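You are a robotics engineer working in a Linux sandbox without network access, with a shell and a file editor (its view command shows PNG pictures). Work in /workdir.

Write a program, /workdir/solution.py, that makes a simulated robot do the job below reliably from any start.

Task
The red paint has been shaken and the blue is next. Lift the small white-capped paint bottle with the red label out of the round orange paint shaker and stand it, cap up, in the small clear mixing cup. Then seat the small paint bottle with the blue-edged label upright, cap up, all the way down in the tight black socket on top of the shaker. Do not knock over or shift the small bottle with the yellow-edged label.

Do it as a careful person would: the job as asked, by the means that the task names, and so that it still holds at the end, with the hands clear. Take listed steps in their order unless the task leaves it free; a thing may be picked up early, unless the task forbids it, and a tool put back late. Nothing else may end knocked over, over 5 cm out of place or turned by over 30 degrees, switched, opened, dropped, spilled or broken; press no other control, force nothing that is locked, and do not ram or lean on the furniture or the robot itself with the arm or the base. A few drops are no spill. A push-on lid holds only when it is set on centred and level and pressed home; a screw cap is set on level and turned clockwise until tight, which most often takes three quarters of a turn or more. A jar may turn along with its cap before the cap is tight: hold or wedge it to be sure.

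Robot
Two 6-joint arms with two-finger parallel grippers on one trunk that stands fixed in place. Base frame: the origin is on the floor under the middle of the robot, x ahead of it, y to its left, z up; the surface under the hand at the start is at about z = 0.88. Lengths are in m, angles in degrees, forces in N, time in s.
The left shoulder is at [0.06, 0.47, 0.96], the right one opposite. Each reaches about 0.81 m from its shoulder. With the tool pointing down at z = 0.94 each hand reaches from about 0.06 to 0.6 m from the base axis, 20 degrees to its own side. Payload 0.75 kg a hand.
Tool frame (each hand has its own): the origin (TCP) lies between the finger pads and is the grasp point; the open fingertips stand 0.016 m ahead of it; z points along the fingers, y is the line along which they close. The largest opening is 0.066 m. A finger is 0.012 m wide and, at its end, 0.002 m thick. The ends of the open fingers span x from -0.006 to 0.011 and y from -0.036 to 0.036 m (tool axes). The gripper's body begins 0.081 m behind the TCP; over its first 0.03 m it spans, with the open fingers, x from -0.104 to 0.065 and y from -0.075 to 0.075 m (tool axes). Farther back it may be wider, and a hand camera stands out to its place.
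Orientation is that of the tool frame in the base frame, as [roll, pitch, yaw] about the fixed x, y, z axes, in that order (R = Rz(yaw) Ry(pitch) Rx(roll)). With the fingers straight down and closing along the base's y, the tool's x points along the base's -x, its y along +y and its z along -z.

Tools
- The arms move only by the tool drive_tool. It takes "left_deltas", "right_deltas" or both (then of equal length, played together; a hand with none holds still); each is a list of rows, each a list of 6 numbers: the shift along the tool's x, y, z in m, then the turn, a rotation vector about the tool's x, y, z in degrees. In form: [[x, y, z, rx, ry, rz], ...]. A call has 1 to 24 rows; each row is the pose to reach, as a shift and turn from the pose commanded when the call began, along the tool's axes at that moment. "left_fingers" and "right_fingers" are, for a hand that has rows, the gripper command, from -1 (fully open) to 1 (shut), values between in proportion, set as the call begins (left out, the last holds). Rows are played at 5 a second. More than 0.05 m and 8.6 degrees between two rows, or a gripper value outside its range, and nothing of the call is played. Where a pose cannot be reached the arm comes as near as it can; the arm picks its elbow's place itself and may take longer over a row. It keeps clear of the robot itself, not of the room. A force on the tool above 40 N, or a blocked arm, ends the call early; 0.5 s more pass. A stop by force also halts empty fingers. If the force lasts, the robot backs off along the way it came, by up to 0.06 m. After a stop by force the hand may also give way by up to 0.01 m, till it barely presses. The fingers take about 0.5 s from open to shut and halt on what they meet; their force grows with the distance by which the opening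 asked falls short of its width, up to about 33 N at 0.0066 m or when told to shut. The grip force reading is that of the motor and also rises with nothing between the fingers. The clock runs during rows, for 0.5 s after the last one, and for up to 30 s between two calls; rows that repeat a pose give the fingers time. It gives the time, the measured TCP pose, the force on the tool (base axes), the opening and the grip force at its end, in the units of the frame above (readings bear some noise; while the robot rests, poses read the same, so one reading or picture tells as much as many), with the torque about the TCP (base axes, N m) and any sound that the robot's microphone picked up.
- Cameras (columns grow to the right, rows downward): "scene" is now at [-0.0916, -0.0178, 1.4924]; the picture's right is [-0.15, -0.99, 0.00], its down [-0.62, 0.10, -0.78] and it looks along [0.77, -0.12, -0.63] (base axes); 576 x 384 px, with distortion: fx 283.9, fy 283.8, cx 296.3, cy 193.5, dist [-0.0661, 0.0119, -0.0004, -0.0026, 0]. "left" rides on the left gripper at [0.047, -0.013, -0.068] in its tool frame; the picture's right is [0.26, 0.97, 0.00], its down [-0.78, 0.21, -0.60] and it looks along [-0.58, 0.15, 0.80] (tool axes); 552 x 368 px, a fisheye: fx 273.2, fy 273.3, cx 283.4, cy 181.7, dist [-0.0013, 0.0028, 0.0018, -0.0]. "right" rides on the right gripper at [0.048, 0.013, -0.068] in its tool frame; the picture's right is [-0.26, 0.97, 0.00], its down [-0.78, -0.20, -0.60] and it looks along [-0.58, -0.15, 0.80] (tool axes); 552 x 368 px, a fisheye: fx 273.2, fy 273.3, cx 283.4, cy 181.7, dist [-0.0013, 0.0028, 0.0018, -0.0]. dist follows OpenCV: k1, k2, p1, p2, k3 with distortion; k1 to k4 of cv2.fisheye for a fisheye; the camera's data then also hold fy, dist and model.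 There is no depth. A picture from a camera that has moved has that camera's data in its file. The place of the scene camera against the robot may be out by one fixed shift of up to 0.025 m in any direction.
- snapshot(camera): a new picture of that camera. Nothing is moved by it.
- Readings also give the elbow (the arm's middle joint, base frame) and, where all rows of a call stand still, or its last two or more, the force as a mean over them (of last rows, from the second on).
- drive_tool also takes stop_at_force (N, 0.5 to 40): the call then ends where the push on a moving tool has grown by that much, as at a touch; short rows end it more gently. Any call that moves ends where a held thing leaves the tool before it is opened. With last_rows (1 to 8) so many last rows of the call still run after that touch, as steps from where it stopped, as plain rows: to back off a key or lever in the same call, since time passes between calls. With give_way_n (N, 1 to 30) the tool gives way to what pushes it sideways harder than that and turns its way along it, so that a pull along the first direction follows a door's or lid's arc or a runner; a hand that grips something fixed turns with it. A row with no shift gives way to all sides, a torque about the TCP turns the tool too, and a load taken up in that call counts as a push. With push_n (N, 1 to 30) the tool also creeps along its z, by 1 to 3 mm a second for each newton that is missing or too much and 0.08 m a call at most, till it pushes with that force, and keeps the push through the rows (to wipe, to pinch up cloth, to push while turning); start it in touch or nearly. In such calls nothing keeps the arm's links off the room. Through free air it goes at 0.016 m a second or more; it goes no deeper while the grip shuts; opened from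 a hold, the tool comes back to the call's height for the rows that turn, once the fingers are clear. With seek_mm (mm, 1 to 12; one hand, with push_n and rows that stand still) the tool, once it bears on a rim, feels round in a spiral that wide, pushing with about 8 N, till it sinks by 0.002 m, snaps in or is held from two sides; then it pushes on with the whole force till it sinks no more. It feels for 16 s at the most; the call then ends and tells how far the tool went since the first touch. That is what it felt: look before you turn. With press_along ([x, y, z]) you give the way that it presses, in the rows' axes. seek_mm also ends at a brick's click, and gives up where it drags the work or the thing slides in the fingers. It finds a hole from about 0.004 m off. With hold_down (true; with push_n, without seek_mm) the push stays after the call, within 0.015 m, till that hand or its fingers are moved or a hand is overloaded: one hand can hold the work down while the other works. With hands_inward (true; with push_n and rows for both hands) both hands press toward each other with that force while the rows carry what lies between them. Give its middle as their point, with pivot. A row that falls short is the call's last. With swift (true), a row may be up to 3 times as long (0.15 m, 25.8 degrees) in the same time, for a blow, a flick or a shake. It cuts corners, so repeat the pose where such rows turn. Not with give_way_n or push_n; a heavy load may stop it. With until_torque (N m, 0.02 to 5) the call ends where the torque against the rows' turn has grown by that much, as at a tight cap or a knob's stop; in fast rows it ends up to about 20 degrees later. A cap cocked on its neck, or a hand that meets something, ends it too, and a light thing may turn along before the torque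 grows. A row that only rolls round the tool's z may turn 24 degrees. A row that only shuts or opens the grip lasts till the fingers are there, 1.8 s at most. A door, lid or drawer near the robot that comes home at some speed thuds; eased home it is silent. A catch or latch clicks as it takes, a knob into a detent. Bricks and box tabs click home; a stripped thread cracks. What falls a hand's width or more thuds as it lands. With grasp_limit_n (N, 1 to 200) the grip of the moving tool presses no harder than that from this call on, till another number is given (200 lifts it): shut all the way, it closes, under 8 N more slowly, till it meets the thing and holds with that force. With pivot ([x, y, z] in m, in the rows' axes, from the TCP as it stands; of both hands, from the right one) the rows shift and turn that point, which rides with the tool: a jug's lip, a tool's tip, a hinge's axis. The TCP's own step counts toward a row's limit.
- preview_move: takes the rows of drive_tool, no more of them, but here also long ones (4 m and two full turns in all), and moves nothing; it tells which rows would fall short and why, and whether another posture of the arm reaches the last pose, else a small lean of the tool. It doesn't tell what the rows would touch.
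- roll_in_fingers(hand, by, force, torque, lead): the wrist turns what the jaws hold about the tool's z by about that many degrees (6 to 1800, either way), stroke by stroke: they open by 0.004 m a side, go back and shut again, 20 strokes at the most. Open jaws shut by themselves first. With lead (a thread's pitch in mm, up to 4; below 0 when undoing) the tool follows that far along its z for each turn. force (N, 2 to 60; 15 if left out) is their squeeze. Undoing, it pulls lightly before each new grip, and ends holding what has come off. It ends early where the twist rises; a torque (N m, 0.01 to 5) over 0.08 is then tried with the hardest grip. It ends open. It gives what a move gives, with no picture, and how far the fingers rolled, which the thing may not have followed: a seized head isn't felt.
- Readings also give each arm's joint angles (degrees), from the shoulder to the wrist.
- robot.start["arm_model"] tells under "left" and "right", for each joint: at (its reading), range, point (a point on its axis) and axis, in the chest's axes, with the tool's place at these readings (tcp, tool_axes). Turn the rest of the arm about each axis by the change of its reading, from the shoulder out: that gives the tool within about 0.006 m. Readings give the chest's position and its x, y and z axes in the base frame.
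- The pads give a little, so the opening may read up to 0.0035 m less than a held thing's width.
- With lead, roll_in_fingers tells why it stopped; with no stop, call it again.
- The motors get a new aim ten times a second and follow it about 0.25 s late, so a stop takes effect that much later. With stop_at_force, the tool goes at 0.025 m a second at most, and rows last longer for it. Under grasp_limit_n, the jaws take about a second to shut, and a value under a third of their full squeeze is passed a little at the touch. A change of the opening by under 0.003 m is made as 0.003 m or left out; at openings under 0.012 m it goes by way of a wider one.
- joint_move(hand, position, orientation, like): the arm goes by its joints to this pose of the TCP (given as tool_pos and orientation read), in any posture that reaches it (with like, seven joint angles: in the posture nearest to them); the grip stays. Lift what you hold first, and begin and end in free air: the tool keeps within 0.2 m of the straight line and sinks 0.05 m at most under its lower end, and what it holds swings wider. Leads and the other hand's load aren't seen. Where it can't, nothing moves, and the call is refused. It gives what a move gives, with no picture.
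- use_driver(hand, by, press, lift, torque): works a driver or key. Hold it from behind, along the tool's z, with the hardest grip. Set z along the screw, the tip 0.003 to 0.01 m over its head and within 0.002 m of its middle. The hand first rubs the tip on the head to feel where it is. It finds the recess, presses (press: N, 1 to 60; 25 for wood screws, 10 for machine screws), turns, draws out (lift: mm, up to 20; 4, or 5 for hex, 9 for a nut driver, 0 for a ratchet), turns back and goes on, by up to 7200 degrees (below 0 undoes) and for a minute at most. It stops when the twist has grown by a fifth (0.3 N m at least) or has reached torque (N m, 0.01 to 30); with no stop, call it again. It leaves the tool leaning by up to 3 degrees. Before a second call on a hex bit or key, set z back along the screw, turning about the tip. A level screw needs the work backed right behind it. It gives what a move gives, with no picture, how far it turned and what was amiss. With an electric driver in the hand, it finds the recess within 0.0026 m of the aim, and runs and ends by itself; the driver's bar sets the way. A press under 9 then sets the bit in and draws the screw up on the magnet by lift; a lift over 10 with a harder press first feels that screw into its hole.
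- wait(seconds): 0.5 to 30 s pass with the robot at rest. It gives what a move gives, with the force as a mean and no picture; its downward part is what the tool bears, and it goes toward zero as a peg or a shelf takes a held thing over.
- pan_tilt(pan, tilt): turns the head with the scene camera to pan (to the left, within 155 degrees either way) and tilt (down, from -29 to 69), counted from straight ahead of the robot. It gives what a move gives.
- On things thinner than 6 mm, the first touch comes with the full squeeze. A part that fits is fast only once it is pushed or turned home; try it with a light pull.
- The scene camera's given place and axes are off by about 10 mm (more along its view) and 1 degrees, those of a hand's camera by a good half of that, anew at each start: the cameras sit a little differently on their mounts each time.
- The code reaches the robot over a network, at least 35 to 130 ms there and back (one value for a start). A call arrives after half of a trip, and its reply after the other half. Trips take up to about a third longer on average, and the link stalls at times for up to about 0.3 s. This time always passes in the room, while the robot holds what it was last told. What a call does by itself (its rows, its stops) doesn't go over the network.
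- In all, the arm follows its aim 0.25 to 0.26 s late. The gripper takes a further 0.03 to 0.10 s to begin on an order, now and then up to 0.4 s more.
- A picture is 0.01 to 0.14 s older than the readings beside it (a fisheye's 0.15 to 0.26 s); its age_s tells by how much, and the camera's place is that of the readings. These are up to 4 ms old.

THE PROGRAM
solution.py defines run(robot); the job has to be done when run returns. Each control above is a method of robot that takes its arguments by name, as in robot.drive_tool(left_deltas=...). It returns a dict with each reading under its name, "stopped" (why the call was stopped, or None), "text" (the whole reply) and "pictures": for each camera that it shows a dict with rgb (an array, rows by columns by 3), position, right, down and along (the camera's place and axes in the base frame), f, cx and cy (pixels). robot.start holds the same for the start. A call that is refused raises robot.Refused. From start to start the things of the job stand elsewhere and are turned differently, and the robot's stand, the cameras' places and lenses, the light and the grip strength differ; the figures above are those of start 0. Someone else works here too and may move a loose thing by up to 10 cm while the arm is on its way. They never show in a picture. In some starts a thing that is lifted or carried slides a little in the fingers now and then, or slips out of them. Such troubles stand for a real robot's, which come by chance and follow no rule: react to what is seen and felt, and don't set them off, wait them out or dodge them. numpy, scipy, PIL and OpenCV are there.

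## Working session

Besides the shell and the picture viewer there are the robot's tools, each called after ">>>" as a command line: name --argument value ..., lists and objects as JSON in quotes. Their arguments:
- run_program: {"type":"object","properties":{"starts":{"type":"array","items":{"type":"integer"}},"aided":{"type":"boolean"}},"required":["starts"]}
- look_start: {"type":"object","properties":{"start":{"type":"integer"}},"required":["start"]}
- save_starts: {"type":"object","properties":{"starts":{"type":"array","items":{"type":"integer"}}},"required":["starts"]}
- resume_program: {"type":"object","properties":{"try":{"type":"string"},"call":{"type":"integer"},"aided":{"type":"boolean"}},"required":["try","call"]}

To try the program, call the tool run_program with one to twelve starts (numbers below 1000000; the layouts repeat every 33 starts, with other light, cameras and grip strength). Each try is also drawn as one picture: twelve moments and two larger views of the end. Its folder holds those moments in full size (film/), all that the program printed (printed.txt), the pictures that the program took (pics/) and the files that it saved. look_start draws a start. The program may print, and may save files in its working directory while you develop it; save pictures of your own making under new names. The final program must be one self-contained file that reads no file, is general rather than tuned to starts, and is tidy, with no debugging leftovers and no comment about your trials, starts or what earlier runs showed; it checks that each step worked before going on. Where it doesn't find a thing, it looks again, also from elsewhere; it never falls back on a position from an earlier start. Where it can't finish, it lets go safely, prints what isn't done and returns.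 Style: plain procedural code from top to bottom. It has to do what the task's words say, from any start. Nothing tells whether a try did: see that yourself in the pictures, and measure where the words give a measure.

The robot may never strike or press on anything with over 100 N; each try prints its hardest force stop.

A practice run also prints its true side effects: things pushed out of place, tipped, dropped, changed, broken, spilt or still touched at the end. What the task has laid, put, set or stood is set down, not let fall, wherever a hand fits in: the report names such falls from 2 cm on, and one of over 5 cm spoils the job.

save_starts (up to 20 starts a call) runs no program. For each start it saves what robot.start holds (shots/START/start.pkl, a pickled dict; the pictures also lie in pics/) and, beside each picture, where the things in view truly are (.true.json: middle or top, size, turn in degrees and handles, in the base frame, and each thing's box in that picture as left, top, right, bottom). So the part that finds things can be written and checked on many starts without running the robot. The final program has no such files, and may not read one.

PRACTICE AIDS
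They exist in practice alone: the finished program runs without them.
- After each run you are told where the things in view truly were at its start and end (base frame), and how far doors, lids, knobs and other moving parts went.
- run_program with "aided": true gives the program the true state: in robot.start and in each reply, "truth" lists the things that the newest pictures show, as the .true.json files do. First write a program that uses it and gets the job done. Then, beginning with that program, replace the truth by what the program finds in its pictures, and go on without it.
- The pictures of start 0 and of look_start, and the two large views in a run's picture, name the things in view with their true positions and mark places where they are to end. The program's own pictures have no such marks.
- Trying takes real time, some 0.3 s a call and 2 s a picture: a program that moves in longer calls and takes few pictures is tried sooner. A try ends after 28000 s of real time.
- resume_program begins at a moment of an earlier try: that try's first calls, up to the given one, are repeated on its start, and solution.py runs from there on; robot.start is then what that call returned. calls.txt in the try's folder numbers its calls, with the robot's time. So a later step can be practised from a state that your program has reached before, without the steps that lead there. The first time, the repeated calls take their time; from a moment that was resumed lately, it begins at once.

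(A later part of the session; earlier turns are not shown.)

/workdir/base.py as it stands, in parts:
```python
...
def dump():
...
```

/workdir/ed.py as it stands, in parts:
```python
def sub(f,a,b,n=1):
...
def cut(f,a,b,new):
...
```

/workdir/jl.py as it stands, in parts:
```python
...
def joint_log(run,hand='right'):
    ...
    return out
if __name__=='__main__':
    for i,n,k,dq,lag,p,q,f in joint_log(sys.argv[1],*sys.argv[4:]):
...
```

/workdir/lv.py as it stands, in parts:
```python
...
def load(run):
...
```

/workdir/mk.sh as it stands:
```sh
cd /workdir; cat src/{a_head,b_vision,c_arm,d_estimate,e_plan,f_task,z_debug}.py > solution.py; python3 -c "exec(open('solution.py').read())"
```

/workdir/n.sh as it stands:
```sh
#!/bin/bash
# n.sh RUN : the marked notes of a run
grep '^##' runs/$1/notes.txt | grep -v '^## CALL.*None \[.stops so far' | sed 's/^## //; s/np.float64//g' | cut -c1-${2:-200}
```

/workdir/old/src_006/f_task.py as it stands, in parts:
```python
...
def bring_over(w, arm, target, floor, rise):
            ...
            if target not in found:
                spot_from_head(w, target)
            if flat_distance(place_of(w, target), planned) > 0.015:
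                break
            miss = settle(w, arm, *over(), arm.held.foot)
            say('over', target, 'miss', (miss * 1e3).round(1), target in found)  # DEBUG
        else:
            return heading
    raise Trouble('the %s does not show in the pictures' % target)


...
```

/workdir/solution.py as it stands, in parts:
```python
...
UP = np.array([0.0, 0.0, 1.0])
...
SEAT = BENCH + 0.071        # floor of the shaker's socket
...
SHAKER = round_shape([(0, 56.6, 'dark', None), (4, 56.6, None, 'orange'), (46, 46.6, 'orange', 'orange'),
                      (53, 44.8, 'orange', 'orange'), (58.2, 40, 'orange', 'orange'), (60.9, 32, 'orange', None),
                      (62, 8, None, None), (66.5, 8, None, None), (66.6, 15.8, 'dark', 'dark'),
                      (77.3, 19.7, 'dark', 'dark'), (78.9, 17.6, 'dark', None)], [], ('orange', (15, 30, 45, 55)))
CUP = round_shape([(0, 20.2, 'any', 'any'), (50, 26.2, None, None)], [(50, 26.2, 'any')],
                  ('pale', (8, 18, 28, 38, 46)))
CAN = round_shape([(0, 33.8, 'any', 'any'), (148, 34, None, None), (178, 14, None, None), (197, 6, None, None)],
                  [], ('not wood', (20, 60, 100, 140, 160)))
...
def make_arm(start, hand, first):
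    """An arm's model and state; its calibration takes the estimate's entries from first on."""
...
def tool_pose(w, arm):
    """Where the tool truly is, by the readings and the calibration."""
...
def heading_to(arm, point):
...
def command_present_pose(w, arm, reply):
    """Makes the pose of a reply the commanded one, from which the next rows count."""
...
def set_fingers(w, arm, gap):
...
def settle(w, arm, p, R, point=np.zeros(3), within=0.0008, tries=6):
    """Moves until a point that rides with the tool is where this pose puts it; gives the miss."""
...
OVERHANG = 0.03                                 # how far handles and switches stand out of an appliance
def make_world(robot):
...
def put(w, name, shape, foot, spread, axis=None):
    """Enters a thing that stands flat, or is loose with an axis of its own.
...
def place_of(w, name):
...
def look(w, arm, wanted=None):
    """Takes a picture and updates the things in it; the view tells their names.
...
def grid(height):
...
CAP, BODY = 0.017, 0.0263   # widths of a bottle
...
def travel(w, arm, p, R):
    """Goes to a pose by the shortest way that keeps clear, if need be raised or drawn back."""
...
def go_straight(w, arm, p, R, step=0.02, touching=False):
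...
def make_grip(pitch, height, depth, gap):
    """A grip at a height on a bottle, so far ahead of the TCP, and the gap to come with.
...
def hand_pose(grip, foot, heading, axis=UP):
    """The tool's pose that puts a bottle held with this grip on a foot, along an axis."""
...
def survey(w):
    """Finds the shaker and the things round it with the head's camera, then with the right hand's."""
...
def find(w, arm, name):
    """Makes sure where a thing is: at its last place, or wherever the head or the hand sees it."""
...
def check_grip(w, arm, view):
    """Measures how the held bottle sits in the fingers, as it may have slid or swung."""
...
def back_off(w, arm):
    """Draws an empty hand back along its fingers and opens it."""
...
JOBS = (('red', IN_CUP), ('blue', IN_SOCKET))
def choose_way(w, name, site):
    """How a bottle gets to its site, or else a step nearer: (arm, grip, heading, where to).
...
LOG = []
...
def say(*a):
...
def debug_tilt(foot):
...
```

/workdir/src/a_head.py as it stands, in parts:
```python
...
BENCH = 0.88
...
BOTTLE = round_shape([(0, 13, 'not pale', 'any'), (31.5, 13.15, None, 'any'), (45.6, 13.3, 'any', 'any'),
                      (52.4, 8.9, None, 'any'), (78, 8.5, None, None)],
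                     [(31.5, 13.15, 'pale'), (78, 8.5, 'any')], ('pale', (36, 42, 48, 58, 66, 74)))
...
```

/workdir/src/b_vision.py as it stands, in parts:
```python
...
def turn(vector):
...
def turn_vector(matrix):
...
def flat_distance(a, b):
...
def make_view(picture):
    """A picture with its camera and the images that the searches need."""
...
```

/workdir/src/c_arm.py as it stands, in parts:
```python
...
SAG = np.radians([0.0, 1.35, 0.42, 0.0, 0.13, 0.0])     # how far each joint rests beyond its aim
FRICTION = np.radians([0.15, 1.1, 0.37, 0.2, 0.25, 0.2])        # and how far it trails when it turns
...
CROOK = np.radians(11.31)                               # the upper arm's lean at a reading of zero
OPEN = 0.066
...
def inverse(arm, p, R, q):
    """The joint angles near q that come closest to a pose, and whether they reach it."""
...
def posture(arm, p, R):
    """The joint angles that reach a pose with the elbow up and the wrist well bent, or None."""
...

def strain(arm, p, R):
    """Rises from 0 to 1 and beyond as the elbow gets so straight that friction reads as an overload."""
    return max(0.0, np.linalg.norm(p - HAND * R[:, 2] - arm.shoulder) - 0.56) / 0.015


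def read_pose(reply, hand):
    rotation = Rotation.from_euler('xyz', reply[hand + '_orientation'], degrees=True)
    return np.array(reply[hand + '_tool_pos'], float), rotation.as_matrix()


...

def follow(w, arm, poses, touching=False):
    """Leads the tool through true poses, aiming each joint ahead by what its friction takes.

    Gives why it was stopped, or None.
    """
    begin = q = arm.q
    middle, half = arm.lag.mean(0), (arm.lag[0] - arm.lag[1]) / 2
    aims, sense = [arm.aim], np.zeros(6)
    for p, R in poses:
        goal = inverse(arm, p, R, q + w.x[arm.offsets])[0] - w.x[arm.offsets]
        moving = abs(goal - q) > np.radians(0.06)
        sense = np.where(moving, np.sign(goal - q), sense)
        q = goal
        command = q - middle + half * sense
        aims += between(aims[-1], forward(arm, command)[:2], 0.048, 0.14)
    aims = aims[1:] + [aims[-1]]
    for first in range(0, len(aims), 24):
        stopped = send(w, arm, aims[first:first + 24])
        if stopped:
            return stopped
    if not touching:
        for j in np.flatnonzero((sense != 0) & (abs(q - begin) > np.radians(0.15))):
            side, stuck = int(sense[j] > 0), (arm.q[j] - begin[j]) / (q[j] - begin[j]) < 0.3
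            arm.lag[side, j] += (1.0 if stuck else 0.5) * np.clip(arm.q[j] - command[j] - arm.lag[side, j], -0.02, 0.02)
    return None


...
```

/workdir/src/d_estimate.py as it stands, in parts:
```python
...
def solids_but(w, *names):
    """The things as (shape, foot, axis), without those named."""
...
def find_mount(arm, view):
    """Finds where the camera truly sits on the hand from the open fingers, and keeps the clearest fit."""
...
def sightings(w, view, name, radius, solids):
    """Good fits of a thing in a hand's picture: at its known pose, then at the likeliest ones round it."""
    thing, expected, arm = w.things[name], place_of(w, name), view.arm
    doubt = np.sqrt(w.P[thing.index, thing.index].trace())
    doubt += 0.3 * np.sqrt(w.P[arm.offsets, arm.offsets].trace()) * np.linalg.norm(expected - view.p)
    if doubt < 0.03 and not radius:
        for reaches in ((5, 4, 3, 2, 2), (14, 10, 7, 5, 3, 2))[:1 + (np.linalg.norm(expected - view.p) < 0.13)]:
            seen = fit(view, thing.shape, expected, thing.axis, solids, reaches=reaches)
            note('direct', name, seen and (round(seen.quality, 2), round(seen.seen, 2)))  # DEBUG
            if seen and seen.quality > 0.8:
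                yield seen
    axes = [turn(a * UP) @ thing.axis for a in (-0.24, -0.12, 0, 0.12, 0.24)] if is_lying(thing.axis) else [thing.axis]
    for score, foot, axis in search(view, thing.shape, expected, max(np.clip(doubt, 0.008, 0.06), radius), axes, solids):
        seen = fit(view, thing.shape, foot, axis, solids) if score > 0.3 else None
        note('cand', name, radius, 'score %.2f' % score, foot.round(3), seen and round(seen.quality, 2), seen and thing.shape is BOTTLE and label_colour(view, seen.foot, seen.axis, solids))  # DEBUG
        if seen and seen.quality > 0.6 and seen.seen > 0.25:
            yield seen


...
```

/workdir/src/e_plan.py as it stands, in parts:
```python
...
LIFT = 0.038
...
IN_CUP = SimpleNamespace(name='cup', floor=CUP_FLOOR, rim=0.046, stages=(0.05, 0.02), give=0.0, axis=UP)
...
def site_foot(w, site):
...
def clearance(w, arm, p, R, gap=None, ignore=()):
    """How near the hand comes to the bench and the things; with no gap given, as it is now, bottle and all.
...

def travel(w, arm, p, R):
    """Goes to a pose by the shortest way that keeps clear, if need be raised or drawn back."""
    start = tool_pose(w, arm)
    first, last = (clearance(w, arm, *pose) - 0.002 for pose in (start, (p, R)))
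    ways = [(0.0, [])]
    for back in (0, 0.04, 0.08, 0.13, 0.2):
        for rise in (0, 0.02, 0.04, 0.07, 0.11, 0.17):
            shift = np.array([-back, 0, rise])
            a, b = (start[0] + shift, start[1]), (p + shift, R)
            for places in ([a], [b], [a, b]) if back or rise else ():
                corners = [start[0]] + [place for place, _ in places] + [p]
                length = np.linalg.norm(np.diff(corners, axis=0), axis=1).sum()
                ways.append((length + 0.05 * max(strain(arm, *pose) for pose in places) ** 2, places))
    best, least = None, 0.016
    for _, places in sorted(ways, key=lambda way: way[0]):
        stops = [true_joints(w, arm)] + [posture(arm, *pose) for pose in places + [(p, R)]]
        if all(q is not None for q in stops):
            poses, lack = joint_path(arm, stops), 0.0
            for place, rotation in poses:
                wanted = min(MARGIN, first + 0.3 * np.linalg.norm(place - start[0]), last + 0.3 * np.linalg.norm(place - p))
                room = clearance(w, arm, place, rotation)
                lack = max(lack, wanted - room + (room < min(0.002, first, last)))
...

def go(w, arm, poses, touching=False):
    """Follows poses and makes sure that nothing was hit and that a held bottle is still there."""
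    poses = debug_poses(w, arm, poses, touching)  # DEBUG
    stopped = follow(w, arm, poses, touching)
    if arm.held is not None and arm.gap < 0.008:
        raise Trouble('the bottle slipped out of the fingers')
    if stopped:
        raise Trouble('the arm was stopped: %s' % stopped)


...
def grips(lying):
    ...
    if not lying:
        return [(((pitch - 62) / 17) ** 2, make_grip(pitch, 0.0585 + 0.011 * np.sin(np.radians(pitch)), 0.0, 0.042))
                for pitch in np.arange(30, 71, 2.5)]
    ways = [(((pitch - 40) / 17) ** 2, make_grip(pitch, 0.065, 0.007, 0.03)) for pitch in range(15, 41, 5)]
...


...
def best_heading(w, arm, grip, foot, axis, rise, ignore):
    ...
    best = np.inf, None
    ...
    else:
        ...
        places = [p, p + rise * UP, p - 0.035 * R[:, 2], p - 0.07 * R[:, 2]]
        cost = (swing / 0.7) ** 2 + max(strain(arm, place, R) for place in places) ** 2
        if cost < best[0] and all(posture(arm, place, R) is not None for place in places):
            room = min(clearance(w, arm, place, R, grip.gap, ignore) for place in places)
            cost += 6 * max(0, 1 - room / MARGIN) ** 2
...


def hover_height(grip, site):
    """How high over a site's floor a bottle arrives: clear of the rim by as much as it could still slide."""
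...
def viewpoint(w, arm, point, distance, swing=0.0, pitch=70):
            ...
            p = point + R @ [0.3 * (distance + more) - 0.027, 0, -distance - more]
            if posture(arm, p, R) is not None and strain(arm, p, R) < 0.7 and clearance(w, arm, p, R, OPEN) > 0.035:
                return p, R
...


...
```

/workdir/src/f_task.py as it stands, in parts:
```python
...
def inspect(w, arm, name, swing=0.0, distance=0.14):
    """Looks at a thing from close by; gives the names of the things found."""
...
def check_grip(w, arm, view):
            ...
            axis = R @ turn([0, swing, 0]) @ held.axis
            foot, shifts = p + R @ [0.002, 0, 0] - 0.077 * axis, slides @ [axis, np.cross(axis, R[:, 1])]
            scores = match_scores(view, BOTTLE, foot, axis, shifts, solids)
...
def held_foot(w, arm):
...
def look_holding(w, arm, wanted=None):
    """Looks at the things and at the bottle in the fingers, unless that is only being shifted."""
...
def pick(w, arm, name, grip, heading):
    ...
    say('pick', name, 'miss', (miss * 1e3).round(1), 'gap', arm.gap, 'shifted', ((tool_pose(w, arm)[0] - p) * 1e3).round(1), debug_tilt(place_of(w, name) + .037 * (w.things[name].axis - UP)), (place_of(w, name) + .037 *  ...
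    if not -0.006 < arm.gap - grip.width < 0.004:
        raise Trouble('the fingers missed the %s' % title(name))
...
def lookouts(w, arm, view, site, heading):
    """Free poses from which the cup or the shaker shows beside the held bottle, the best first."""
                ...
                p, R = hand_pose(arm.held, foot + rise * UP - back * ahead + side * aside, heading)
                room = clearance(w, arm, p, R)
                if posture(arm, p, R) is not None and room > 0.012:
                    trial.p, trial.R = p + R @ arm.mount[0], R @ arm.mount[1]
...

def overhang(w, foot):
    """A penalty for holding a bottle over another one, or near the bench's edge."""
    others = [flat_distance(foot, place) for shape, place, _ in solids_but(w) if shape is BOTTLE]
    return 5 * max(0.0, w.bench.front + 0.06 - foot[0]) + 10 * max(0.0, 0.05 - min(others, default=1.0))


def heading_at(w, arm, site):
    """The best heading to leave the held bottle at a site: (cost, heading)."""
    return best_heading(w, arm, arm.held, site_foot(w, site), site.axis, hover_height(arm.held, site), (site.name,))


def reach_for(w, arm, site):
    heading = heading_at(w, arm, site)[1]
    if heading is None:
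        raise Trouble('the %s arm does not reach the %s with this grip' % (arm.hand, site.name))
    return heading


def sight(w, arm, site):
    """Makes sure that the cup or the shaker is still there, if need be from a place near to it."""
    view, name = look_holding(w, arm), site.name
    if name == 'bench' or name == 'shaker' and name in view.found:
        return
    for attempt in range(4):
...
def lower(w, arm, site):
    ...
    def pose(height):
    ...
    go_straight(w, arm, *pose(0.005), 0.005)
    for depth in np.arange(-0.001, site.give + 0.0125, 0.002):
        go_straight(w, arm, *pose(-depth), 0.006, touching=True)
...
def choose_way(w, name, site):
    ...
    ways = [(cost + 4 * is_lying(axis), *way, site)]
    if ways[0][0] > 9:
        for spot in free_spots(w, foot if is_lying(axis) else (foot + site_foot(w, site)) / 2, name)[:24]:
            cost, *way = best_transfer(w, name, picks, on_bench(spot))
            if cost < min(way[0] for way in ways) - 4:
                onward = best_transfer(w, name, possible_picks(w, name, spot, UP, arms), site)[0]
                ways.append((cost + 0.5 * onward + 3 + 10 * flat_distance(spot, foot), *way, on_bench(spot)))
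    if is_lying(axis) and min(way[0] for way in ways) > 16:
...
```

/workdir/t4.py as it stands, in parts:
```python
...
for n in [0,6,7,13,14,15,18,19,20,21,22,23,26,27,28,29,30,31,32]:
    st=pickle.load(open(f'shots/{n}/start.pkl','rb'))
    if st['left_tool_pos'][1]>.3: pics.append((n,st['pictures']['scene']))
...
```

```bash
cd /workdir && cat > el.py <<'P'
from jl import *
import glob
rows=[]
for f in sorted(glob.glob('runs/01*/calls.pkl')):
    run=f.split('/')[1]
    for hand in ('right','left'):
        for i,n,k,dq,lag,p,q,fo in joint_log(run,hand):
            if n=='drive_tool' and k: rows.append((run,hand,i,k,*dq,*lag,*q,*fo))
pickle.dump(rows,open('v/el.pkl','wb'))
A=np.array([r[3:] for r in rows])
dq,lag,q,f=A[:,1:7],A[:,7:13],A[:,13:19],A[:,19:22]
c=q-lag
for lo in range(30,80,4):
    m=(c[:,2]>=lo)&(c[:,2]<lo+4)
    if m.sum():
        neg=m&(dq[:,2]<-.3); pos=m&(dq[:,2]>.3)
        pc=lambda x: np.percentile(x,[5,50,95]) if len(x) else ''
        print(lo,m.sum(),'neg',pc(lag[neg,2]),'pos',pc(lag[pos,2]),'max',lag[m,2].max().round(2),'F',np.linalg.norm(f[m],axis=1).max().round(), 'q5 min',q[m,4].min().round())
for lo in range(10,70,5):
    m=(c[:,4]>=lo)&(c[:,4]<lo+5)
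    if m.sum(): print('q5',lo,m.sum(),np.percentile(lag[m,2],[2,50,98]),np.percentile(lag[m,3],[2,50,98]),np.percentile(lag[m,4],[2,50,98]))
for r in rows:
    if r[0]=='012_start24' and r[1]=='right' and 46<=r[2]<=61: print(r[2],np.array(r[16:22])-np.array(r[10:16]),np.array(r[10:16]))
P
OMP_NUM_THREADS=1 python3 el.py
```

```text
30 5 neg [-0.28  0.39  1.47] pos [ 0.00  0.00  0.00] max 1.57 F 39.0 q5 min 62.0
34 8 neg [ 0.71  0.79  2.03] pos [ 0.00  0.00  0.00] max 2.17 F 37.0 q5 min 62.0
38 41 neg [-0.35  1.04  1.90] pos [-0.88  0.00  0.93] max 2.69 F 40.0 q5 min 41.0
42 59 neg [ 0.04  0.78  1.75] pos [-0.52  0.41  1.02] max 1.94 F 37.0 q5 min 38.0
46 54 neg [ 0.16  0.70  1.56] pos [-0.61  0.42  0.86] max 1.89 F 34.0 q5 min 29.0
50 109 neg [-0.12  0.83  1.60] pos [-0.89 -0.05  0.82] max 2.29 F 34.0 q5 min 25.0
54 107 neg [-0.09  0.76  1.33] pos [-0.46  0.03  0.70] max 1.37 F 31.0 q5 min 19.0
58 70 neg [ 0.14  0.91  1.48] pos [-0.61  0.13  0.87] max 1.56 F 28.0 q5 min 19.0
62 137 neg [ 0.15  0.92  1.39] pos [-0.48 -0.11  0.51] max 1.87 F 27.0 q5 min 28.0
66 111 neg [ 0.65  1.08  1.42] pos [-0.34 -0.02  0.65] max 1.65 F 28.0 q5 min 40.0
70 84 neg [ 0.05  0.82  1.17] pos [-0.46  0.02  0.85] max 1.25 F 27.0 q5 min 45.0
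74 62 neg [ 0.15  0.93  1.47] pos [-0.29 -0.12  0.51] max 1.47 F 25.0 q5 min 19.0
78 53 neg [ 0.51  0.87  1.17] pos [-0.77  0.05  0.50] max 1.19 F 22.0 q5 min 11.0
q5 10 2 [ 0.06  0.42  0.78] [ 0.92  1.26  1.59] [-0.12  0.09  0.31]
q5 15 43 [-0.27  0.53  1.35] [-1.22  0.17  1.33] [-0.20  0.18  0.64]
q5 20 32 [-0.19  0.56  1.16] [-1.41 -0.42  0.67] [-0.16  0.13  0.61]
q5 25 54 [-0.52  0.36  2.00] [-0.79 -0.09  0.59] [-0.71  0.21  0.87]
q5 30 23 [-0.50  0.30  1.33] [-0.54 -0.10  0.33] [-0.31  0.33  0.83]
q5 35 60 [-0.33  0.33  0.99] [-0.49 -0.01  0.47] [-0.29  0.26  0.78]
q5 40 112 [-0.30  0.39  1.25] [-0.64 -0.01  0.47] [-0.41  0.18  0.76]
q5 45 167 [-0.25  0.40  1.19] [-0.55 -0.04  0.49] [-0.24  0.19  0.67]
q5 50 225 [-0.40  0.44  1.37] [-0.44 -0.02  0.46] [-0.45  0.08  0.69]
q5 55 123 [-0.53  0.47  1.41] [-0.44  0.03  0.62] [-0.47  0.15  0.75]
q5 60 116 [-0.45  0.36  1.46] [-0.35  0.04  0.55] [-0.40  0.08  0.67]
q5 65 149 [-0.93  0.36  1.47] [-0.39  0.01  0.62] [-0.54  0.11  0.90]
46 [ 59.54  43.01  53.25  24.36  25.41 -29.75] [-0.01  0.13  0.82 -0.05 -0.20  0.10]
47 [ 59.53  41.94  53.15  24.13  25.37 -29.56] [ 0.06  1.28  1.03 -0.20 -0.13  0.09]
49 [ 59.55  43.21  51.77  23.63  26.51 -29.39] [ 0.08  0.03  2.29 -0.03 -0.93 -0.26]
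50 [ 59.46  43.34  50.68  23.63  26.85 -29.59] [ 0.14 -0.08  2.04 -0.05 -0.73  0.02]
51 [ 59.55  43.34  52.35  24.05  26.92 -29.55] [ 0.13  0.40  0.26 -0.79 -0.10  0.68]
52 [ 59.46  41.14  52.71  24.78  26.33 -29.19] [ 0.19  2.64  0.06 -0.74  0.38  0.49]
53 [ 59.46  40.74  52.82  24.38  25.88 -29.96] [ 0.15  2.90  0.43 -0.02  0.39  0.25]
54 [ 59.46  40.61  50.81  23.99  26.40 -29.55] [ 0.13  3.06  0.83  0.17 -0.18 -0.48]
55 [ 59.55  44.62  56.11  29.37  21.67 -34.94] [ 0.11  0.41  0.13 -0.66  0.18  0.39]
56 [ 59.67  43.39  55.34  29.02  22.04 -34.50] [-0.01  1.64  0.28 -1.02  0.37  0.71]
58 [ 59.66  45.41  57.50  32.31  19.80 -38.05] [-0.02  0.63 -0.23 -0.96  0.69  1.10]
59 [ 59.66  42.82  58.05  33.25  19.12 -39.28] [ 0.05  2.93  0.28 -1.07  0.24  1.07]
60 [ 59.66  45.57  56.60  33.67  19.46 -39.73] [ 0.11  0.20  1.18 -0.94 -0.19  1.06]
61 [ 59.78  44.03  56.99  33.10  19.35 -38.81] [ 0.02  1.76  0.36 -1.77  0.45  1.61]
```

```bash
cd /workdir && cp -r src old/src_012 && cat > src/y_exp.py <<'P'

def _run(robot):
    w = make_world(robot)
    for arm in w.arms.values():
        command_present_pose(w, arm, robot.start)
    survey(w)
    arm = w.arms['right']
    find(w, arm, 'red')
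    for pitch, depths in ((62, (-4, 4, 10, 16, 22, 28)), (42, (-2, 2, 6, 10, 14, 18))):
        for depth in depths:
            p = np.radians(pitch)
            grip = make_grip(pitch, 0.0545 + (0.016 - depth / 1000) * np.sin(p) + 0.005 * np.cos(p), depth / 1000, 0.042)
            grip.width = CAP; grip.stands = True
            heading = heading_to(arm, place_of(w, 'red'))
            def goal(short=0.0):
                p, R = hand_pose(grip, place_of(w, 'red'), heading)
                return p - short * R[:, 2], R
            travel(w, arm, *goal(0.06))
            look(w, arm, 'red')
            set_fingers(w, arm, 0.042)
            go_straight(w, arm, *goal(0.02), 0.012)
            look(w, arm, 'red')
            miss = settle(w, arm, *goal(), within=0.0008, tries=4)
            look(w, arm, 'red')
            p, R = tool_pose(w, arm)
            was = place_of(w, 'red')
            set_fingers(w, arm, 0.024); set_fingers(w, arm, 0.0)
            arm.held = SimpleNamespace(name='red', **vars(grip))
            arm.held.foot, arm.held.axis = (was - p) @ R, UP @ R
            def desc(h):
                t = lambda x: h.foot + (x - h.foot[0]) / h.axis[0] * h.axis
                return 'axis at x=2: z=%.1f, x=7: z=%.1f pitch %.1f' % (t(.002)[2] * 1e3, t(.007)[2] * 1e3, np.degrees(np.arctan2(-h.axis[2], -h.axis[0])))
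            before = desc(arm.held)
            thing = w.things.pop('red')
            view = look(w, arm)
            check_grip(w, arm, view)
            say('EXP', pitch, depth, 'gap %.1f' % (arm.gap * 1e3), 'before', before, 'after', desc(arm.held), debug_tilt(was))
            w.things['red'] = thing
            arm.held = None
            set_fingers(w, arm, 0.024)
            back_off(w, arm)
P
cat src/{a_head,b_vision,c_arm,d_estimate,e_plan,f_task,z_debug,y_exp}.py > solution.py; python3 -c "exec(open('solution.py').read())"
```

```text
(no output)
```

>>> run_program --starts '[0]' --aided true

```text
start 0: the program ran to its end; ended at 273 s after 247 calls; force stops 0; side effects: none; picture: runs/013_start0/film.png
truly, at the start (base frame, m): paint bottle middle [0.48, -0.15, 0.988], turned 90.0 degrees; funnel cup top [0.346, -0.013, 0.884], turned -171.0 degrees; paint bottle middle [0.365, -0.15, 0.917], turned -90.0 degrees; vortex cup top [0.48, -0.15, 0.951], turned -90.0 degrees; paint bottle middle [0.365, -0.21, 0.917], turned -90.0 degrees; paint bottle cap middle [0.365, -0.21, 0.946], turned -90.0 degrees; paint bottle cap middle [0.365, -0.15, 0.946], turned -90.0 degrees; paint bottle cap middle [0.48, -0.15, 1.017], turned 90.0 degrees; soap mould pattern middle [0.39, -0.3, 0.891], turned -90.0 degrees; paint shaker cup middle [0.48, -0.15, 0.952], slid to -0.0 (shut 0.0, open 0.004); vacuum former power switch middle [0.431, -0.43, 0.93], turned to -9.0 degrees (shut -9.0, open 9.0); spray booth power switch middle [0.412, 0.205, 1.242], turned to -9.0 degrees (shut -9.0, open 9.0); paint shaker middle [0.48, -0.15, 0.911], turned -90.0 degrees; red paint can nozzle middle [0.45, 0.005, 1.07], slid to -0.0 (shut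 0.0, open 0.003); desk sign blank middle [0.54, 0.4, 0.954], turned -90.0 degrees; vacuum former frame middle [0.525, -0.52, 0.999], slid to -0.0 (shut 0.0, open 0.195)
truly, at the end (base frame, m): paint bottle middle [0.48, -0.149, 0.988], turned 92.0 degrees; funnel cup top [0.346, -0.013, 0.884], turned -171.0 degrees; paint bottle middle [0.365, -0.15, 0.917], turned -90.0 degrees; vortex cup top [0.48, -0.15, 0.951], turned -90.0 degrees; paint bottle middle [0.365, -0.21, 0.917], turned -90.0 degrees; paint bottle cap middle [0.48, -0.149, 1.017], turned 92.0 degrees; paint shaker cup middle [0.48, -0.15, 0.952], slid to -0.0 (shut 0.0, open 0.004); paint bottle cap middle [0.365, -0.21, 0.946], turned -90.0 degrees; paint bottle cap middle [0.365, -0.15, 0.946], turned -90.0 degrees; paint shaker middle [0.48, -0.15, 0.911], turned -90.0 degrees; red paint can nozzle middle [0.45, 0.005, 1.07], slid to -0.0 (shut 0.0, open 0.003); red paint can middle [0.45, 0.005, 0.97], turned -90.0 degrees; soap mould pattern middle [0.39, -0.3, 0.891], turned -90.0 degrees; mixing cup middle [0.346, -0.013, 0.905], turned -171.0 degrees; primer can nozzle middle [0.45, 0.09, 1.07], slid to -0.0 (shut 0.0, open 0.003); vacuum former power switch middle [0.431, -0.43, 0.93], turned to -9.0 degrees (shut -9.0, open 9.0)
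truly, parts that move: paint shaker cup slides from 0 (shut) to 4 (open) mm: -0 at the start, -0 to 0.4 on the way, -0 at the end; vacuum former power switch turns from -9 (shut) to 9 (open) degrees: -9 at the start, -9 to -9 on the way, -9 at the end; spray booth power switch turns from -9 (shut) to 9 (open) degrees: -9 at the start, -9 to -9 on the way, -9 at the end; red paint can nozzle slides from 0 (shut) to 3 (open) mm: -0 at the start, -0 to -0 on the way, -0 at the end; vacuum former frame slides from 0 (shut) to 195 (open) mm: -0 at the start, -0 to -0 on the way, -0 at the end; spray booth turntable turns from 0 (shut) to 360 (open) degrees: 0 at the start, 0 to 0 on the way, 0 at the end; vacuum former vacuum switch turns from -9 (shut) to 9 (open) degrees: -9 at the start, -9 to -9 on the way, -9 at the end; vacuum former clamp ring turns from 0 (shut) to 92 (open) degrees: -0 at the start, -0 to -0 on the way, -0 at the end
```

```bash
cd /workdir && ./n.sh 013_start0 | grep EXP
```

```text
EXP 62 -4 gap 15.5 before axis at x=2: z=-5.4, x=7: z=3.9 pitch 61.7 after axis at x=2: z=-2.8, x=7: z=6.1 pitch 60.6 TRUE [0.48, -0.15, 0.988] tilt 0
EXP 62 4 gap 15.6 before axis at x=2: z=3.4, x=7: z=12.8 pitch 62.1 after axis at x=2: z=4.3, x=7: z=13.3 pitch 60.9 TRUE [0.48, -0.15, 0.988] tilt 0
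EXP 62 10 gap 15.8 before axis at x=2: z=9.6, x=7: z=19.2 pitch 62.3 after axis at x=2: z=11.2, x=7: z=20.2 pitch 61.0 TRUE [0.481, -0.15, 0.988] tilt 1
EXP 62 16 gap 15.8 before axis at x=2: z=15.7, x=7: z=25.1 pitch 62.0 after axis at x=2: z=16.8, x=7: z=26.0 pitch 61.4 TRUE [0.481, -0.15, 0.988] tilt 1
EXP 62 22 gap 15.5 before axis at x=2: z=22.7, x=7: z=32.1 pitch 62.2 after axis at x=2: z=23.3, x=7: z=32.4 pitch 61.2 TRUE [0.48, -0.149, 0.988] tilt 1
EXP 62 28 gap 15.5 before axis at x=2: z=26.6, x=7: z=36.0 pitch 61.9 after axis at x=2: z=27.3, x=7: z=36.4 pitch 61.2 TRUE [0.481, -0.15, 0.989] tilt 1
EXP 42 -2 gap 14.5 before axis at x=2: z=-2.0, x=7: z=2.5 pitch 41.9 after axis at x=2: z=-1.9, x=7: z=2.4 pitch 40.4 TRUE [0.48, -0.151, 0.988] tilt 1
EXP 42 2 gap 15.6 before axis at x=2: z=2.7, x=7: z=7.2 pitch 42.3 after axis at x=2: z=3.5, x=7: z=7.9 pitch 40.9 TRUE [0.479, -0.149, 0.988] tilt 2
EXP 42 6 gap 15.8 before axis at x=2: z=5.8, x=7: z=10.2 pitch 41.7 after axis at x=2: z=6.7, x=7: z=11.0 pitch 40.6 TRUE [0.48, -0.15, 0.988] tilt 0
EXP 42 10 gap 15.8 before axis at x=2: z=9.9, x=7: z=14.4 pitch 42.1 after axis at x=2: z=11.3, x=7: z=15.6 pitch 40.3 TRUE [0.48, -0.149, 0.988] tilt 1
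EXP 42 14 gap 15.8 before axis at x=2: z=15.0, x=7: z=19.5 pitch 42.0 after axis at x=2: z=15.7, x=7: z=19.9 pitch 39.6 TRUE [0.479, -0.148, 0.988] tilt 2
EXP 42 18 gap 15.6 before axis at x=2: z=17.8, x=7: z=22.3 pitch 42.0 after axis at x=2: z=18.6, x=7: z=22.9 pitch 40.6 TRUE [0.48, -0.149, 0.988] tilt 1
```

```bash
cd /workdir && mv src/y_exp.py old/ && cat ed.py && python3 - <<'P'
from ed import *
c='src/c_arm.py'; e='src/e_plan.py'; f='src/f_task.py'; d='src/d_estimate.py'
import inspect; print(inspect.getsource(sub))
P
```

```text
def sub(f,a,b,n=1):
    s=open('src/'+f).read(); assert s.count(a)>=1,(f,a); assert n==0 or s.count(a)==n,(f,a,s.count(a)); open('src/'+f,'w').write(s.replace(a,b))
def cut(f,a,b,new):
    s=open('src/'+f).read(); i=s.index(a); j=s.index(b,i) if b else len(s); open('src/'+f,'w').write(s[:i]+new+s[j:])
def sub(f,a,b,n=1):
    s=open('src/'+f).read(); assert s.count(a)>=1,(f,a); assert n==0 or s.count(a)==n,(f,a,s.count(a)); open('src/'+f,'w').write(s.replace(a,b))
```

```bash
cd /workdir && python3 - <<'P'
from ed import *
c='c_arm.py'; e='e_plan.py'; f='f_task.py'; d='d_estimate.py'
cut(c,'def strain(arm, p, R):','def read_pose','''def strain(arm, p, R):
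    """A cost that passes 1 where the elbow or the wrist gets too straight for fine moves; infinite out of reach."""
    q = posture(arm, p, R)
    if q is None:
        return np.inf
    return max(0.0, (0.82 - (q[2] - CROOK)) / 0.15) ** 2 + max(0.0, (0.6 - q[4]) / 0.15) ** 2


''')
sub(c,'''def follow(w, arm, poses, touching=False):
    """Leads the tool through true poses, aiming each joint ahead by what its friction takes.

    Gives why it was stopped, or None.
    """
    begin = q = arm.q
''','''def follow(w, arm, poses, touching=False, coming_from=None):
    """Leads the tool through true poses, aiming each joint ahead by what its friction takes.

    The joints count as coming from where they are, or from a given pose.  Gives why it was stopped, or None.
    """
    def readings_at(p, R, near):
        return inverse(arm, p, R, near + w.x[arm.offsets])[0] - w.x[arm.offsets]

    begin = q = readings_at(*coming_from, arm.q) if coming_from else arm.q
''')
sub(c,'goal = inverse(arm, p, R, q + w.x[arm.offsets])[0] - w.x[arm.offsets]','goal = readings_at(p, R, q)')
sub(c,'''- arm.lag[side, j], -0.02, 0.02)
''','''- arm.lag[side, j], -0.02, 0.02)
        arm.lag = np.clip(arm.lag, SAG - 3 * FRICTION, SAG + 3 * FRICTION)
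''')
sub(d,'np.linalg.norm(expected - view.p) < 0.13','np.linalg.norm(expected - view.p) < 0.17')
sub(e,'''def go(w, arm, poses, touching=False):''','''def go(w, arm, poses, touching=False, coming_from=None):''')
sub(e,'stopped = follow(w, arm, poses, touching)','stopped = follow(w, arm, poses, touching, coming_from)')
sub(e,'make_grip(pitch, 0.0585 + 0.011 * np.sin(np.radians(pitch)), 0.0, 0.042))\n                for pitch in np.arange(30, 71, 2.5)]','make_grip(pitch, 0.0625, 0.009, 0.042)) for pitch in np.arange(30, 71, 2.5)]')
sub(e,'''        cost = (swing / 0.7) ** 2 + max(strain(arm, place, R) for place in places) ** 2
        if cost < best[0] and all(posture(arm, place, R) is not None for place in places):
''','''        cost = (swing / 0.7) ** 2 + max(strain(arm, place, R) for place in places)
        if cost < best[0]:
''')
sub(e,'if posture(arm, p, R) is not None and strain(arm, p, R) < 0.7 and clearance','if strain(arm, p, R) < 1 and clearance')
cut(e,'def travel(w, arm, p, R):','    best, least = None, 0.016','''def overhang(w, foot):
    """A penalty for holding a bottle high, over another one, or near the bench's edge."""
    others = [flat_distance(foot, place) for shape, place, _ in solids_but(w) if shape is BOTTLE]
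    return (2 * (foot[2] - BENCH) + 5 * max(0.0, w.bench.front + 0.06 - foot[0])
            + 10 * max(0.0, 0.05 - min(others, default=1.0)))


def travel(w, arm, p, R):
    """Goes to a pose by the shortest way that keeps clear, if need be raised or drawn back."""
    start = tool_pose(w, arm)
    halfway = (start[0] + p) / 2, turn(turn_vector(R @ start[1].T) / 2) @ start[1]
    first, last = (clearance(w, arm, *pose) - 0.002 for pose in (start, (p, R)))
    ways = [(-np.inf, [])]
    for back in (0, 0.04, 0.08, 0.13, 0.2):
        for rise in (0, 0.02, 0.04, 0.07, 0.11, 0.17):
            a, m, b = [(place + [-back, 0, rise], rotation) for place, rotation in (start, halfway, (p, R))]
            for places in ([a], [m], [b], [a, m], [a, b]):
                cost = np.linalg.norm(np.diff([start[0]] + [place for place, _ in places] + [p], axis=0), axis=1).sum()
                cost += 0.03 * max(strain(arm, *pose) for pose in places)
                if arm.held:
                    cost += max(overhang(w, place + rotation @ arm.held.foot) for place, rotation in places)
                ways.append((cost, places))
''')
cut(f,'def overhang(w, foot):','def heading_at','')
sub(f,'''                room = clearance(w, arm, p, R)
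                if posture(arm, p, R) is not None and room > 0.012:''','''                room = clearance(w, arm, p, R)
                if strain(arm, p, R) < 6 and room > 0.012:''')
sub(f,'foot, shifts = p + R @ [0.002, 0, 0] - 0.077 * axis,','foot, shifts = p + R @ [0.002, 0, 0.009] - 0.07 * axis,')
sub(f,'if not -0.006 < arm.gap - grip.width < 0.004:','if not -0.0036 < arm.gap - grip.width < 0.004:')
cut(f,'''    for depth in np.arange(-0.001, site.give + 0.0125, 0.002):''','''    look_holding(w, arm)
    if held_foot(w, arm)[2] > site.floor + 0.005''','''    for depth in np.arange(-0.001, site.give + 0.0145, 0.002):
        go(w, arm, [pose(-depth)], touching=True, coming_from=pose(0.005 - depth))
        height = held_foot(w, arm)[2] - site.floor
        say('down', round(depth, 3), ((held_foot(w, arm) - site_foot(w, site)) * 1e3).round(1), w.robot.calls[-1][2][arm.hand + '_contact_force'])  # DEBUG
        if height < 0.002 and height + depth > 0.003 and depth > site.give:
            break
''')
sub(f,'if ways[0][0] > 9:','if ways[0][0] > 4:')
P
bash mk.sh; cat pl.py | head -40; python3 - <<'P'
import numpy as np
for span in (.55,.555,.56,.57,.58,.585,.595):
    print(span, np.degrees(np.pi-np.arccos((.3059**2+.3**2-span**2)/(2*.3059*.3))).round(1), (np.pi-np.arccos((.3059**2+.3**2-span**2)/(2*.3059*.3))).round(2))
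P
```

```text
# offline plan table over all layouts from saved truth
import sys,glob,json,pickle,numpy as np
exec(open('solution.py').read())
import os
for d in sorted(glob.glob('shots/*'),key=lambda s:int(s.split('/')[1])):
    st=pickle.load(open(d+'/start.pkl','rb')); print(d, os.listdir(d), os.listdir(d+'/pics')[:6]); break
0.55 49.6 0.87
0.555 47.3 0.83
0.56 44.9 0.78
0.57 39.6 0.69
0.58 33.6 0.59
0.585 30.2 0.53
0.595 21.8 0.38
```

```bash
cd /workdir && ls shots/0 shots/0/pics 2>/dev/null | head -20; cat > sw.py <<'P'
# synthetic worlds for testing the planner offline
import sys,glob,json,pickle,time,numpy as np
exec(open('solution.py').read())
np.set_printoptions(suppress=True,linewidth=200)
def truth_of(n):
    T={}
    for f in glob.glob(f'shots/{n}/**/*.true.json',recursive=True):
        j=json.load(open(f)); j=j if isinstance(j,list) else j.get('things',j)
        for t in j: T[t['name']]=t
    return T
def world(n):
    st=pickle.load(open(f'shots/{n}/start.pkl','rb')); T=truth_of(n)
    arms={h:make_arm(st,h,9*i) for i,h in enumerate(('right','left'))}
    w=SimpleNamespace(robot=None,arms=arms,things={},x=np.zeros(18),P=np.eye(18)*1e-6,bench=None,set_down=set(),dropped={},misses=[])
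    c=lambda k: np.array(T[k].get('centre',T[k].get('top')),float)
    s=c('vortex cup') if 'vortex cup' in T else c('paint shaker'); s[2]=BENCH
    cup=c('funnel cup') if 'funnel cup' in T else c('mixing cup'); cup[2]=BENCH
    put(w,'shaker',SHAKER,s,.001); put(w,'red',BOTTLE,np.r_[s[:2],SEAT],.001); put(w,'cup',CUP,cup,.001)
    for k,sh,o in (('blue',BOTTLE,(-.115,0)),('yellow',BOTTLE,(-.115,-.06)),('can 1',CAN,(-.03,.155)),('can 2',CAN,(-.03,.24))): put(w,k,sh,s+np.r_[o,0],.001)
    g=grid(BENCH)-s
    big=((g[...,0]>-.045)&(g[...,1]<-.225)&(g[...,1]>-.52))|((g[...,0]>-.06)&(g[...,1]>.305))|(g[...,0]>.3)
    front=s[0]-.18
    bare=(grid(BENCH)[...,0]>front)&~big&~((abs(g[...,0]+.09)<.025)&(abs(g[...,1]+.15)<.03))
    w.bench=SimpleNamespace(front=front,bare=bare.astype(np.float32),room=.01*cv2.distanceTransform(1-big.astype(np.uint8),cv2.DIST_L2,5)-OVERHANG)
    for a in arms.values(): a.mount=(np.array([.047,0,-.068]),np.eye(3))
    return w
if __name__=='__main__':
    for n in sorted(int(d.split('/')[1]) for d in glob.glob('shots/*')):
        if n>=33: continue
        w=world(n); t=time.time(); out=[]
        print(n,place_of(w,'shaker')[:2],(place_of(w,'cup')-place_of(w,'shaker'))[:2].round(2),end=' ')
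        for name,site in JOBS:
            for k in range(3):
                try: arm,grip,heading,goal=choose_way(w,name,site)
                except Trouble as e: print('TROUBLE',e); break
                l=LOG[-1].split(); print('|',name[0],arm.hand[0].upper(),l[5],'p'+l[10],'s'+l[14],'' if goal is site else site_foot(w,goal)[:2].round(2),end=' ')
                put(w,name,BOTTLE,site_foot(w,goal),.001)
                if goal is site: break
        print('%.0fs'%(time.time()-t))
P
export OMP_NUM_THREADS=1 OPENBLAS_NUM_THREADS=1; python3 sw.py
```

```text
shots/0:
pics
start.pkl

shots/0/pics:
000_left.json
000_left.png
000_left.true.json
000_right.json
000_right.png
000_right.true.json
000_scene.json
000_scene.png
000_scene.true.json
0 [ 0.48 -0.15] [-0.13  0.14] | r R 0.0 p63 s0  | b R 0.5 p68 s20  2s
1 [ 0.53 -0.1 ] [-0.14  0.26] | r R 5.0 p35 s-20  | b R 1.2 p55 s30  18s
2 [ 0.53 -0.1 ] [-0.12  0.25] | r R 6.0 p58 s0 [ 0.43 -0.02] | r L 3.3 p55 s20  | b R 1.2 p55 s30  23s
3 [ 0.53 -0.05] [-0.11  0.16] | r R 2.4 p40 s-10  | b R 2.9 p50 s30  3s
4 [ 0.53 -0.1 ] [-0.13  0.18] | r R 0.9 p48 s0  | b R 1.2 p55 s30  2s
6 [ 0.53 -0.1 ] [-0.12  0.08] | r R 0.1 p58 s0  | b R 1.2 p55 s30  2s
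7 [ 0.58 -0.15] [-0.12  0.08] | r R 0.3 p55 s0  | b R 2.0 p53 s-45  2s
8 [ 0.48 -0.1 ] [-0.12  0.14] | r R 0.0 p60 s0  | b R 0.4 p65 s20  3s
9 [ 0.53 -0.1 ] [-0.14  0.2 ] | r R 1.2 p45 s0  | b R 1.2 p55 s30  2s
10 [ 0.53 -0.1 ] [-0.13  0.18] | r R 0.8 p48 s0  | b R 1.2 p55 s30  2s
11 [ 0.48 -0.1 ] [-0.12  0.16] | r R 0.1 p58 s0  | b R 0.4 p65 s20  2s
13 [ 0.48 -0.15] [-0.1   0.17] | r R 0.6 p58 s0  | b R 0.5 p68 s20  2s
14 [ 0.53 -0.1 ] [-0.11  0.11] | r R 0.1 p58 s0  | b R 1.2 p55 s30  2s
15 [ 0.48 -0.1 ] [-0.12  0.06] | r R 0.3 p65 s0  | b R 0.4 p65 s20  3s
16 [ 0.48 -0.05] [-0.13  0.26] | r L 4.6 p42 s10  | b R 0.9 p58 s20  27s
17 [ 0.48 -0.05] [-0.11  0.19] | r R 2.6 p40 s-20  | b R 0.9 p58 s20  3s
18 [ 0.48 -0.05] [-0.12  0.18] | r R 2.1 p42 s-10  | b R 0.9 p58 s20  3s
19 [ 0.48 -0.15] [-0.12  0.15] | r R 0.0 p63 s0  | b R 0.5 p68 s20  2s
20 [ 0.53 -0.15] [-0.12  0.17] | r R 0.2 p55 s0  | b R 0.7 p63 s30  2s
21 [ 0.53 -0.15] [-0.13  0.15] | r R 0.0 p60 s0  | b R 0.7 p63 s30  2s
22 [ 0.48 -0.1 ] [-0.12  0.1 ] | r R 0.0 p63 s0  | b R 0.4 p65 s20  2s
23 [ 0.48 -0.15] [-0.13  0.16] | r R 0.0 p63 s0  | b R 0.5 p68 s20  1s
24 [ 0.53 -0.05] [-0.14  0.21] | r R 6.0 p32 s-20  | b R 2.9 p50 s30  11s
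25 [ 0.53 -0.05] [-0.13  0.22] | r R 6.2 p50 s0 [0.43 0.04] | r L 2.4 p58 s20  | b R 2.9 p50 s30  14s
26 [ 0.53 -0.1 ] [-0.14  0.15] | r R 0.3 p55 s0  | b R 1.2 p55 s30  2s
27 [ 0.48 -0.05] [-0.11  0.14] | r R 0.6 p50 s0  | b R 0.9 p58 s20  1s
28 [ 0.53 -0.15] [-0.13  0.17] | r R 0.1 p58 s0  | b R 0.7 p63 s30  1s
29 [ 0.53 -0.1 ] [-0.12  0.07] | r R 0.3 p58 s0  | b R 1.2 p55 s30  1s
30 [ 0.58 -0.05] [-0.13  0.14] | r R 2.3 p40 s0  | b R 4.0 p38 s-45  1s
31 [ 0.53 -0.1 ] [-0.13  0.15] | r R 0.3 p53 s0  | b R 1.2 p55 s30  1s
32 [ 0.48 -0.1 ] [-0.12  0.07] | r R 0.0 p63 s0  | b R 0.4 p65 s20  1s
```

```bash
cd /workdir && python3 - <<'P'
from ed import *
sub('f_task.py','cost + 0.5 * onward + 3 + 10 * flat_distance(spot, foot)','cost + 0.5 * onward + 2.5 + 6 * flat_distance(spot, foot)')
sub('f_task.py','if cost < min(way[0] for way in ways) - 4:','if cost < min(way[0] for way in ways) - 3.5:')
P
bash mk.sh; cat > sw2.py <<'P'
from sw import *
import sw
PATH=[]
def go(w,arm,poses,touching=False,coming_from=None):
    PATH[:]=poses; arm.q=posture(arm,*poses[-1])
sw.go=go
for n in map(int,sys.argv[1:]):
    w=world(n); st=pickle.load(open(f'shots/{n}/start.pkl','rb'))
    for name,site in JOBS:
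        for k in range(3):
            arm,grip,heading,goal=choose_way(w,name,site)
            view=make_view(st['pictures'][arm.hand]); find_mount(arm,view); arm.mount=(view.p,view.R)
            p,R=hand_pose(grip,place_of(w,name),heading); arm.q=posture(arm,p+LIFT*UP,R); arm.gap=.016
            arm.held=SimpleNamespace(name=name,**vars(grip)); del w.things[name]
            legs=[]
            h=reach_for(w,arm,goal)
            if goal is IN_CUP: legs.append(lookouts(w,arm,view,goal,h)[0])
            legs.append(hand_pose(arm.held,site_foot(w,goal)+hover_height(arm.held,goal)*UP,h))
            print(n,name,arm.hand,goal.name,end=' ')
            for leg in legs:
                t=time.time(); travel(w,arm,*leg); F=np.array([p+R@grip.foot for p,R in PATH])
                print('| n %d zmax %.3f edge %.3f end z %.3f %s %.1fs'%(len(F),F[:,2].max()-BENCH,F[:,0].min()-w.bench.front,F[-1,2]-BENCH,LOG[-1].split('lack')[1][:6],time.time()-t),end=' ')
            print()
            arm.held=None; arm.gap=OPEN; put(w,name,BOTTLE,site_foot(w,goal),.001)
            if goal is site: break
P
export OMP_NUM_THREADS=1 OPENBLAS_NUM_THREADS=1; python3 sw2.py 0 1 3 15 16 17 24 30
```

```text
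0 red right cup | n 8 zmax 0.107 edge 0.068 end z 0.076  0.000 0.1s | n 6 zmax 0.096 edge 0.046 end z 0.076  0.000 0.1s 
0 blue right shaker | n 12 zmax 0.112 edge 0.073 end z 0.104  0.000 0.2s 
1 red right bench | n 9 zmax 0.109 edge 0.080 end z 0.026  0.000 0.1s 
1 red left cup | n 28 zmax 0.088 edge -0.023 end z 0.034  0.000 1.0s | n 10 zmax 0.095 edge -0.010 end z 0.076  0.000 0.3s 
1 blue right shaker | n 13 zmax 0.112 edge 0.073 end z 0.105  0.000 0.2s 
3 red right cup | n 9 zmax 0.110 edge 0.062 end z 0.034  0.000 0.2s | n 11 zmax 0.078 edge 0.061 end z 0.077  0.000 0.2s 
3 blue right shaker | n 13 zmax 0.112 edge 0.073 end z 0.105  0.000 0.4s 
15 red right cup | n 12 zmax 0.130 edge 0.005 end z 0.075  0.000 0.1s | n 8 zmax 0.096 edge 0.013 end z 0.075  0.000 0.1s 
15 blue right shaker | n 13 zmax 0.112 edge 0.064 end z 0.104  0.000 0.4s 
16 red left cup | n 39 zmax 0.110 edge -0.036 end z 0.034  0.000 2.0s | n 9 zmax 0.078 edge 0.004 end z 0.077  0.000 0.3s 
16 blue right shaker | n 12 zmax 0.112 edge 0.073 end z 0.105  0.000 0.4s 
17 red right cup | n 10 zmax 0.110 edge 0.067 end z 0.034  0.000 0.3s | n 11 zmax 0.078 edge 0.067 end z 0.077  0.000 0.2s 
17 blue right shaker | n 12 zmax 0.112 edge 0.073 end z 0.105  0.000 0.4s 
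24 red right bench | n 8 zmax 0.109 edge 0.050 end z 0.026  0.000 0.1s 
24 red left cup | n 22 zmax 0.086 edge -0.010 end z 0.034  0.000 0.6s | n 10 zmax 0.095 edge -0.003 end z 0.076  0.000 0.3s 
24 blue right shaker | n 13 zmax 0.112 edge 0.073 end z 0.105  0.000 0.3s 
30 red right cup | n 14 zmax 0.110 edge 0.066 end z 0.034  0.000 0.2s | n 10 zmax 0.096 edge 0.050 end z 0.077  0.000 0.2s 
30 blue right shaker | n 27 zmax 0.108 edge 0.054 end z 0.106  0.000 0.3s 
```

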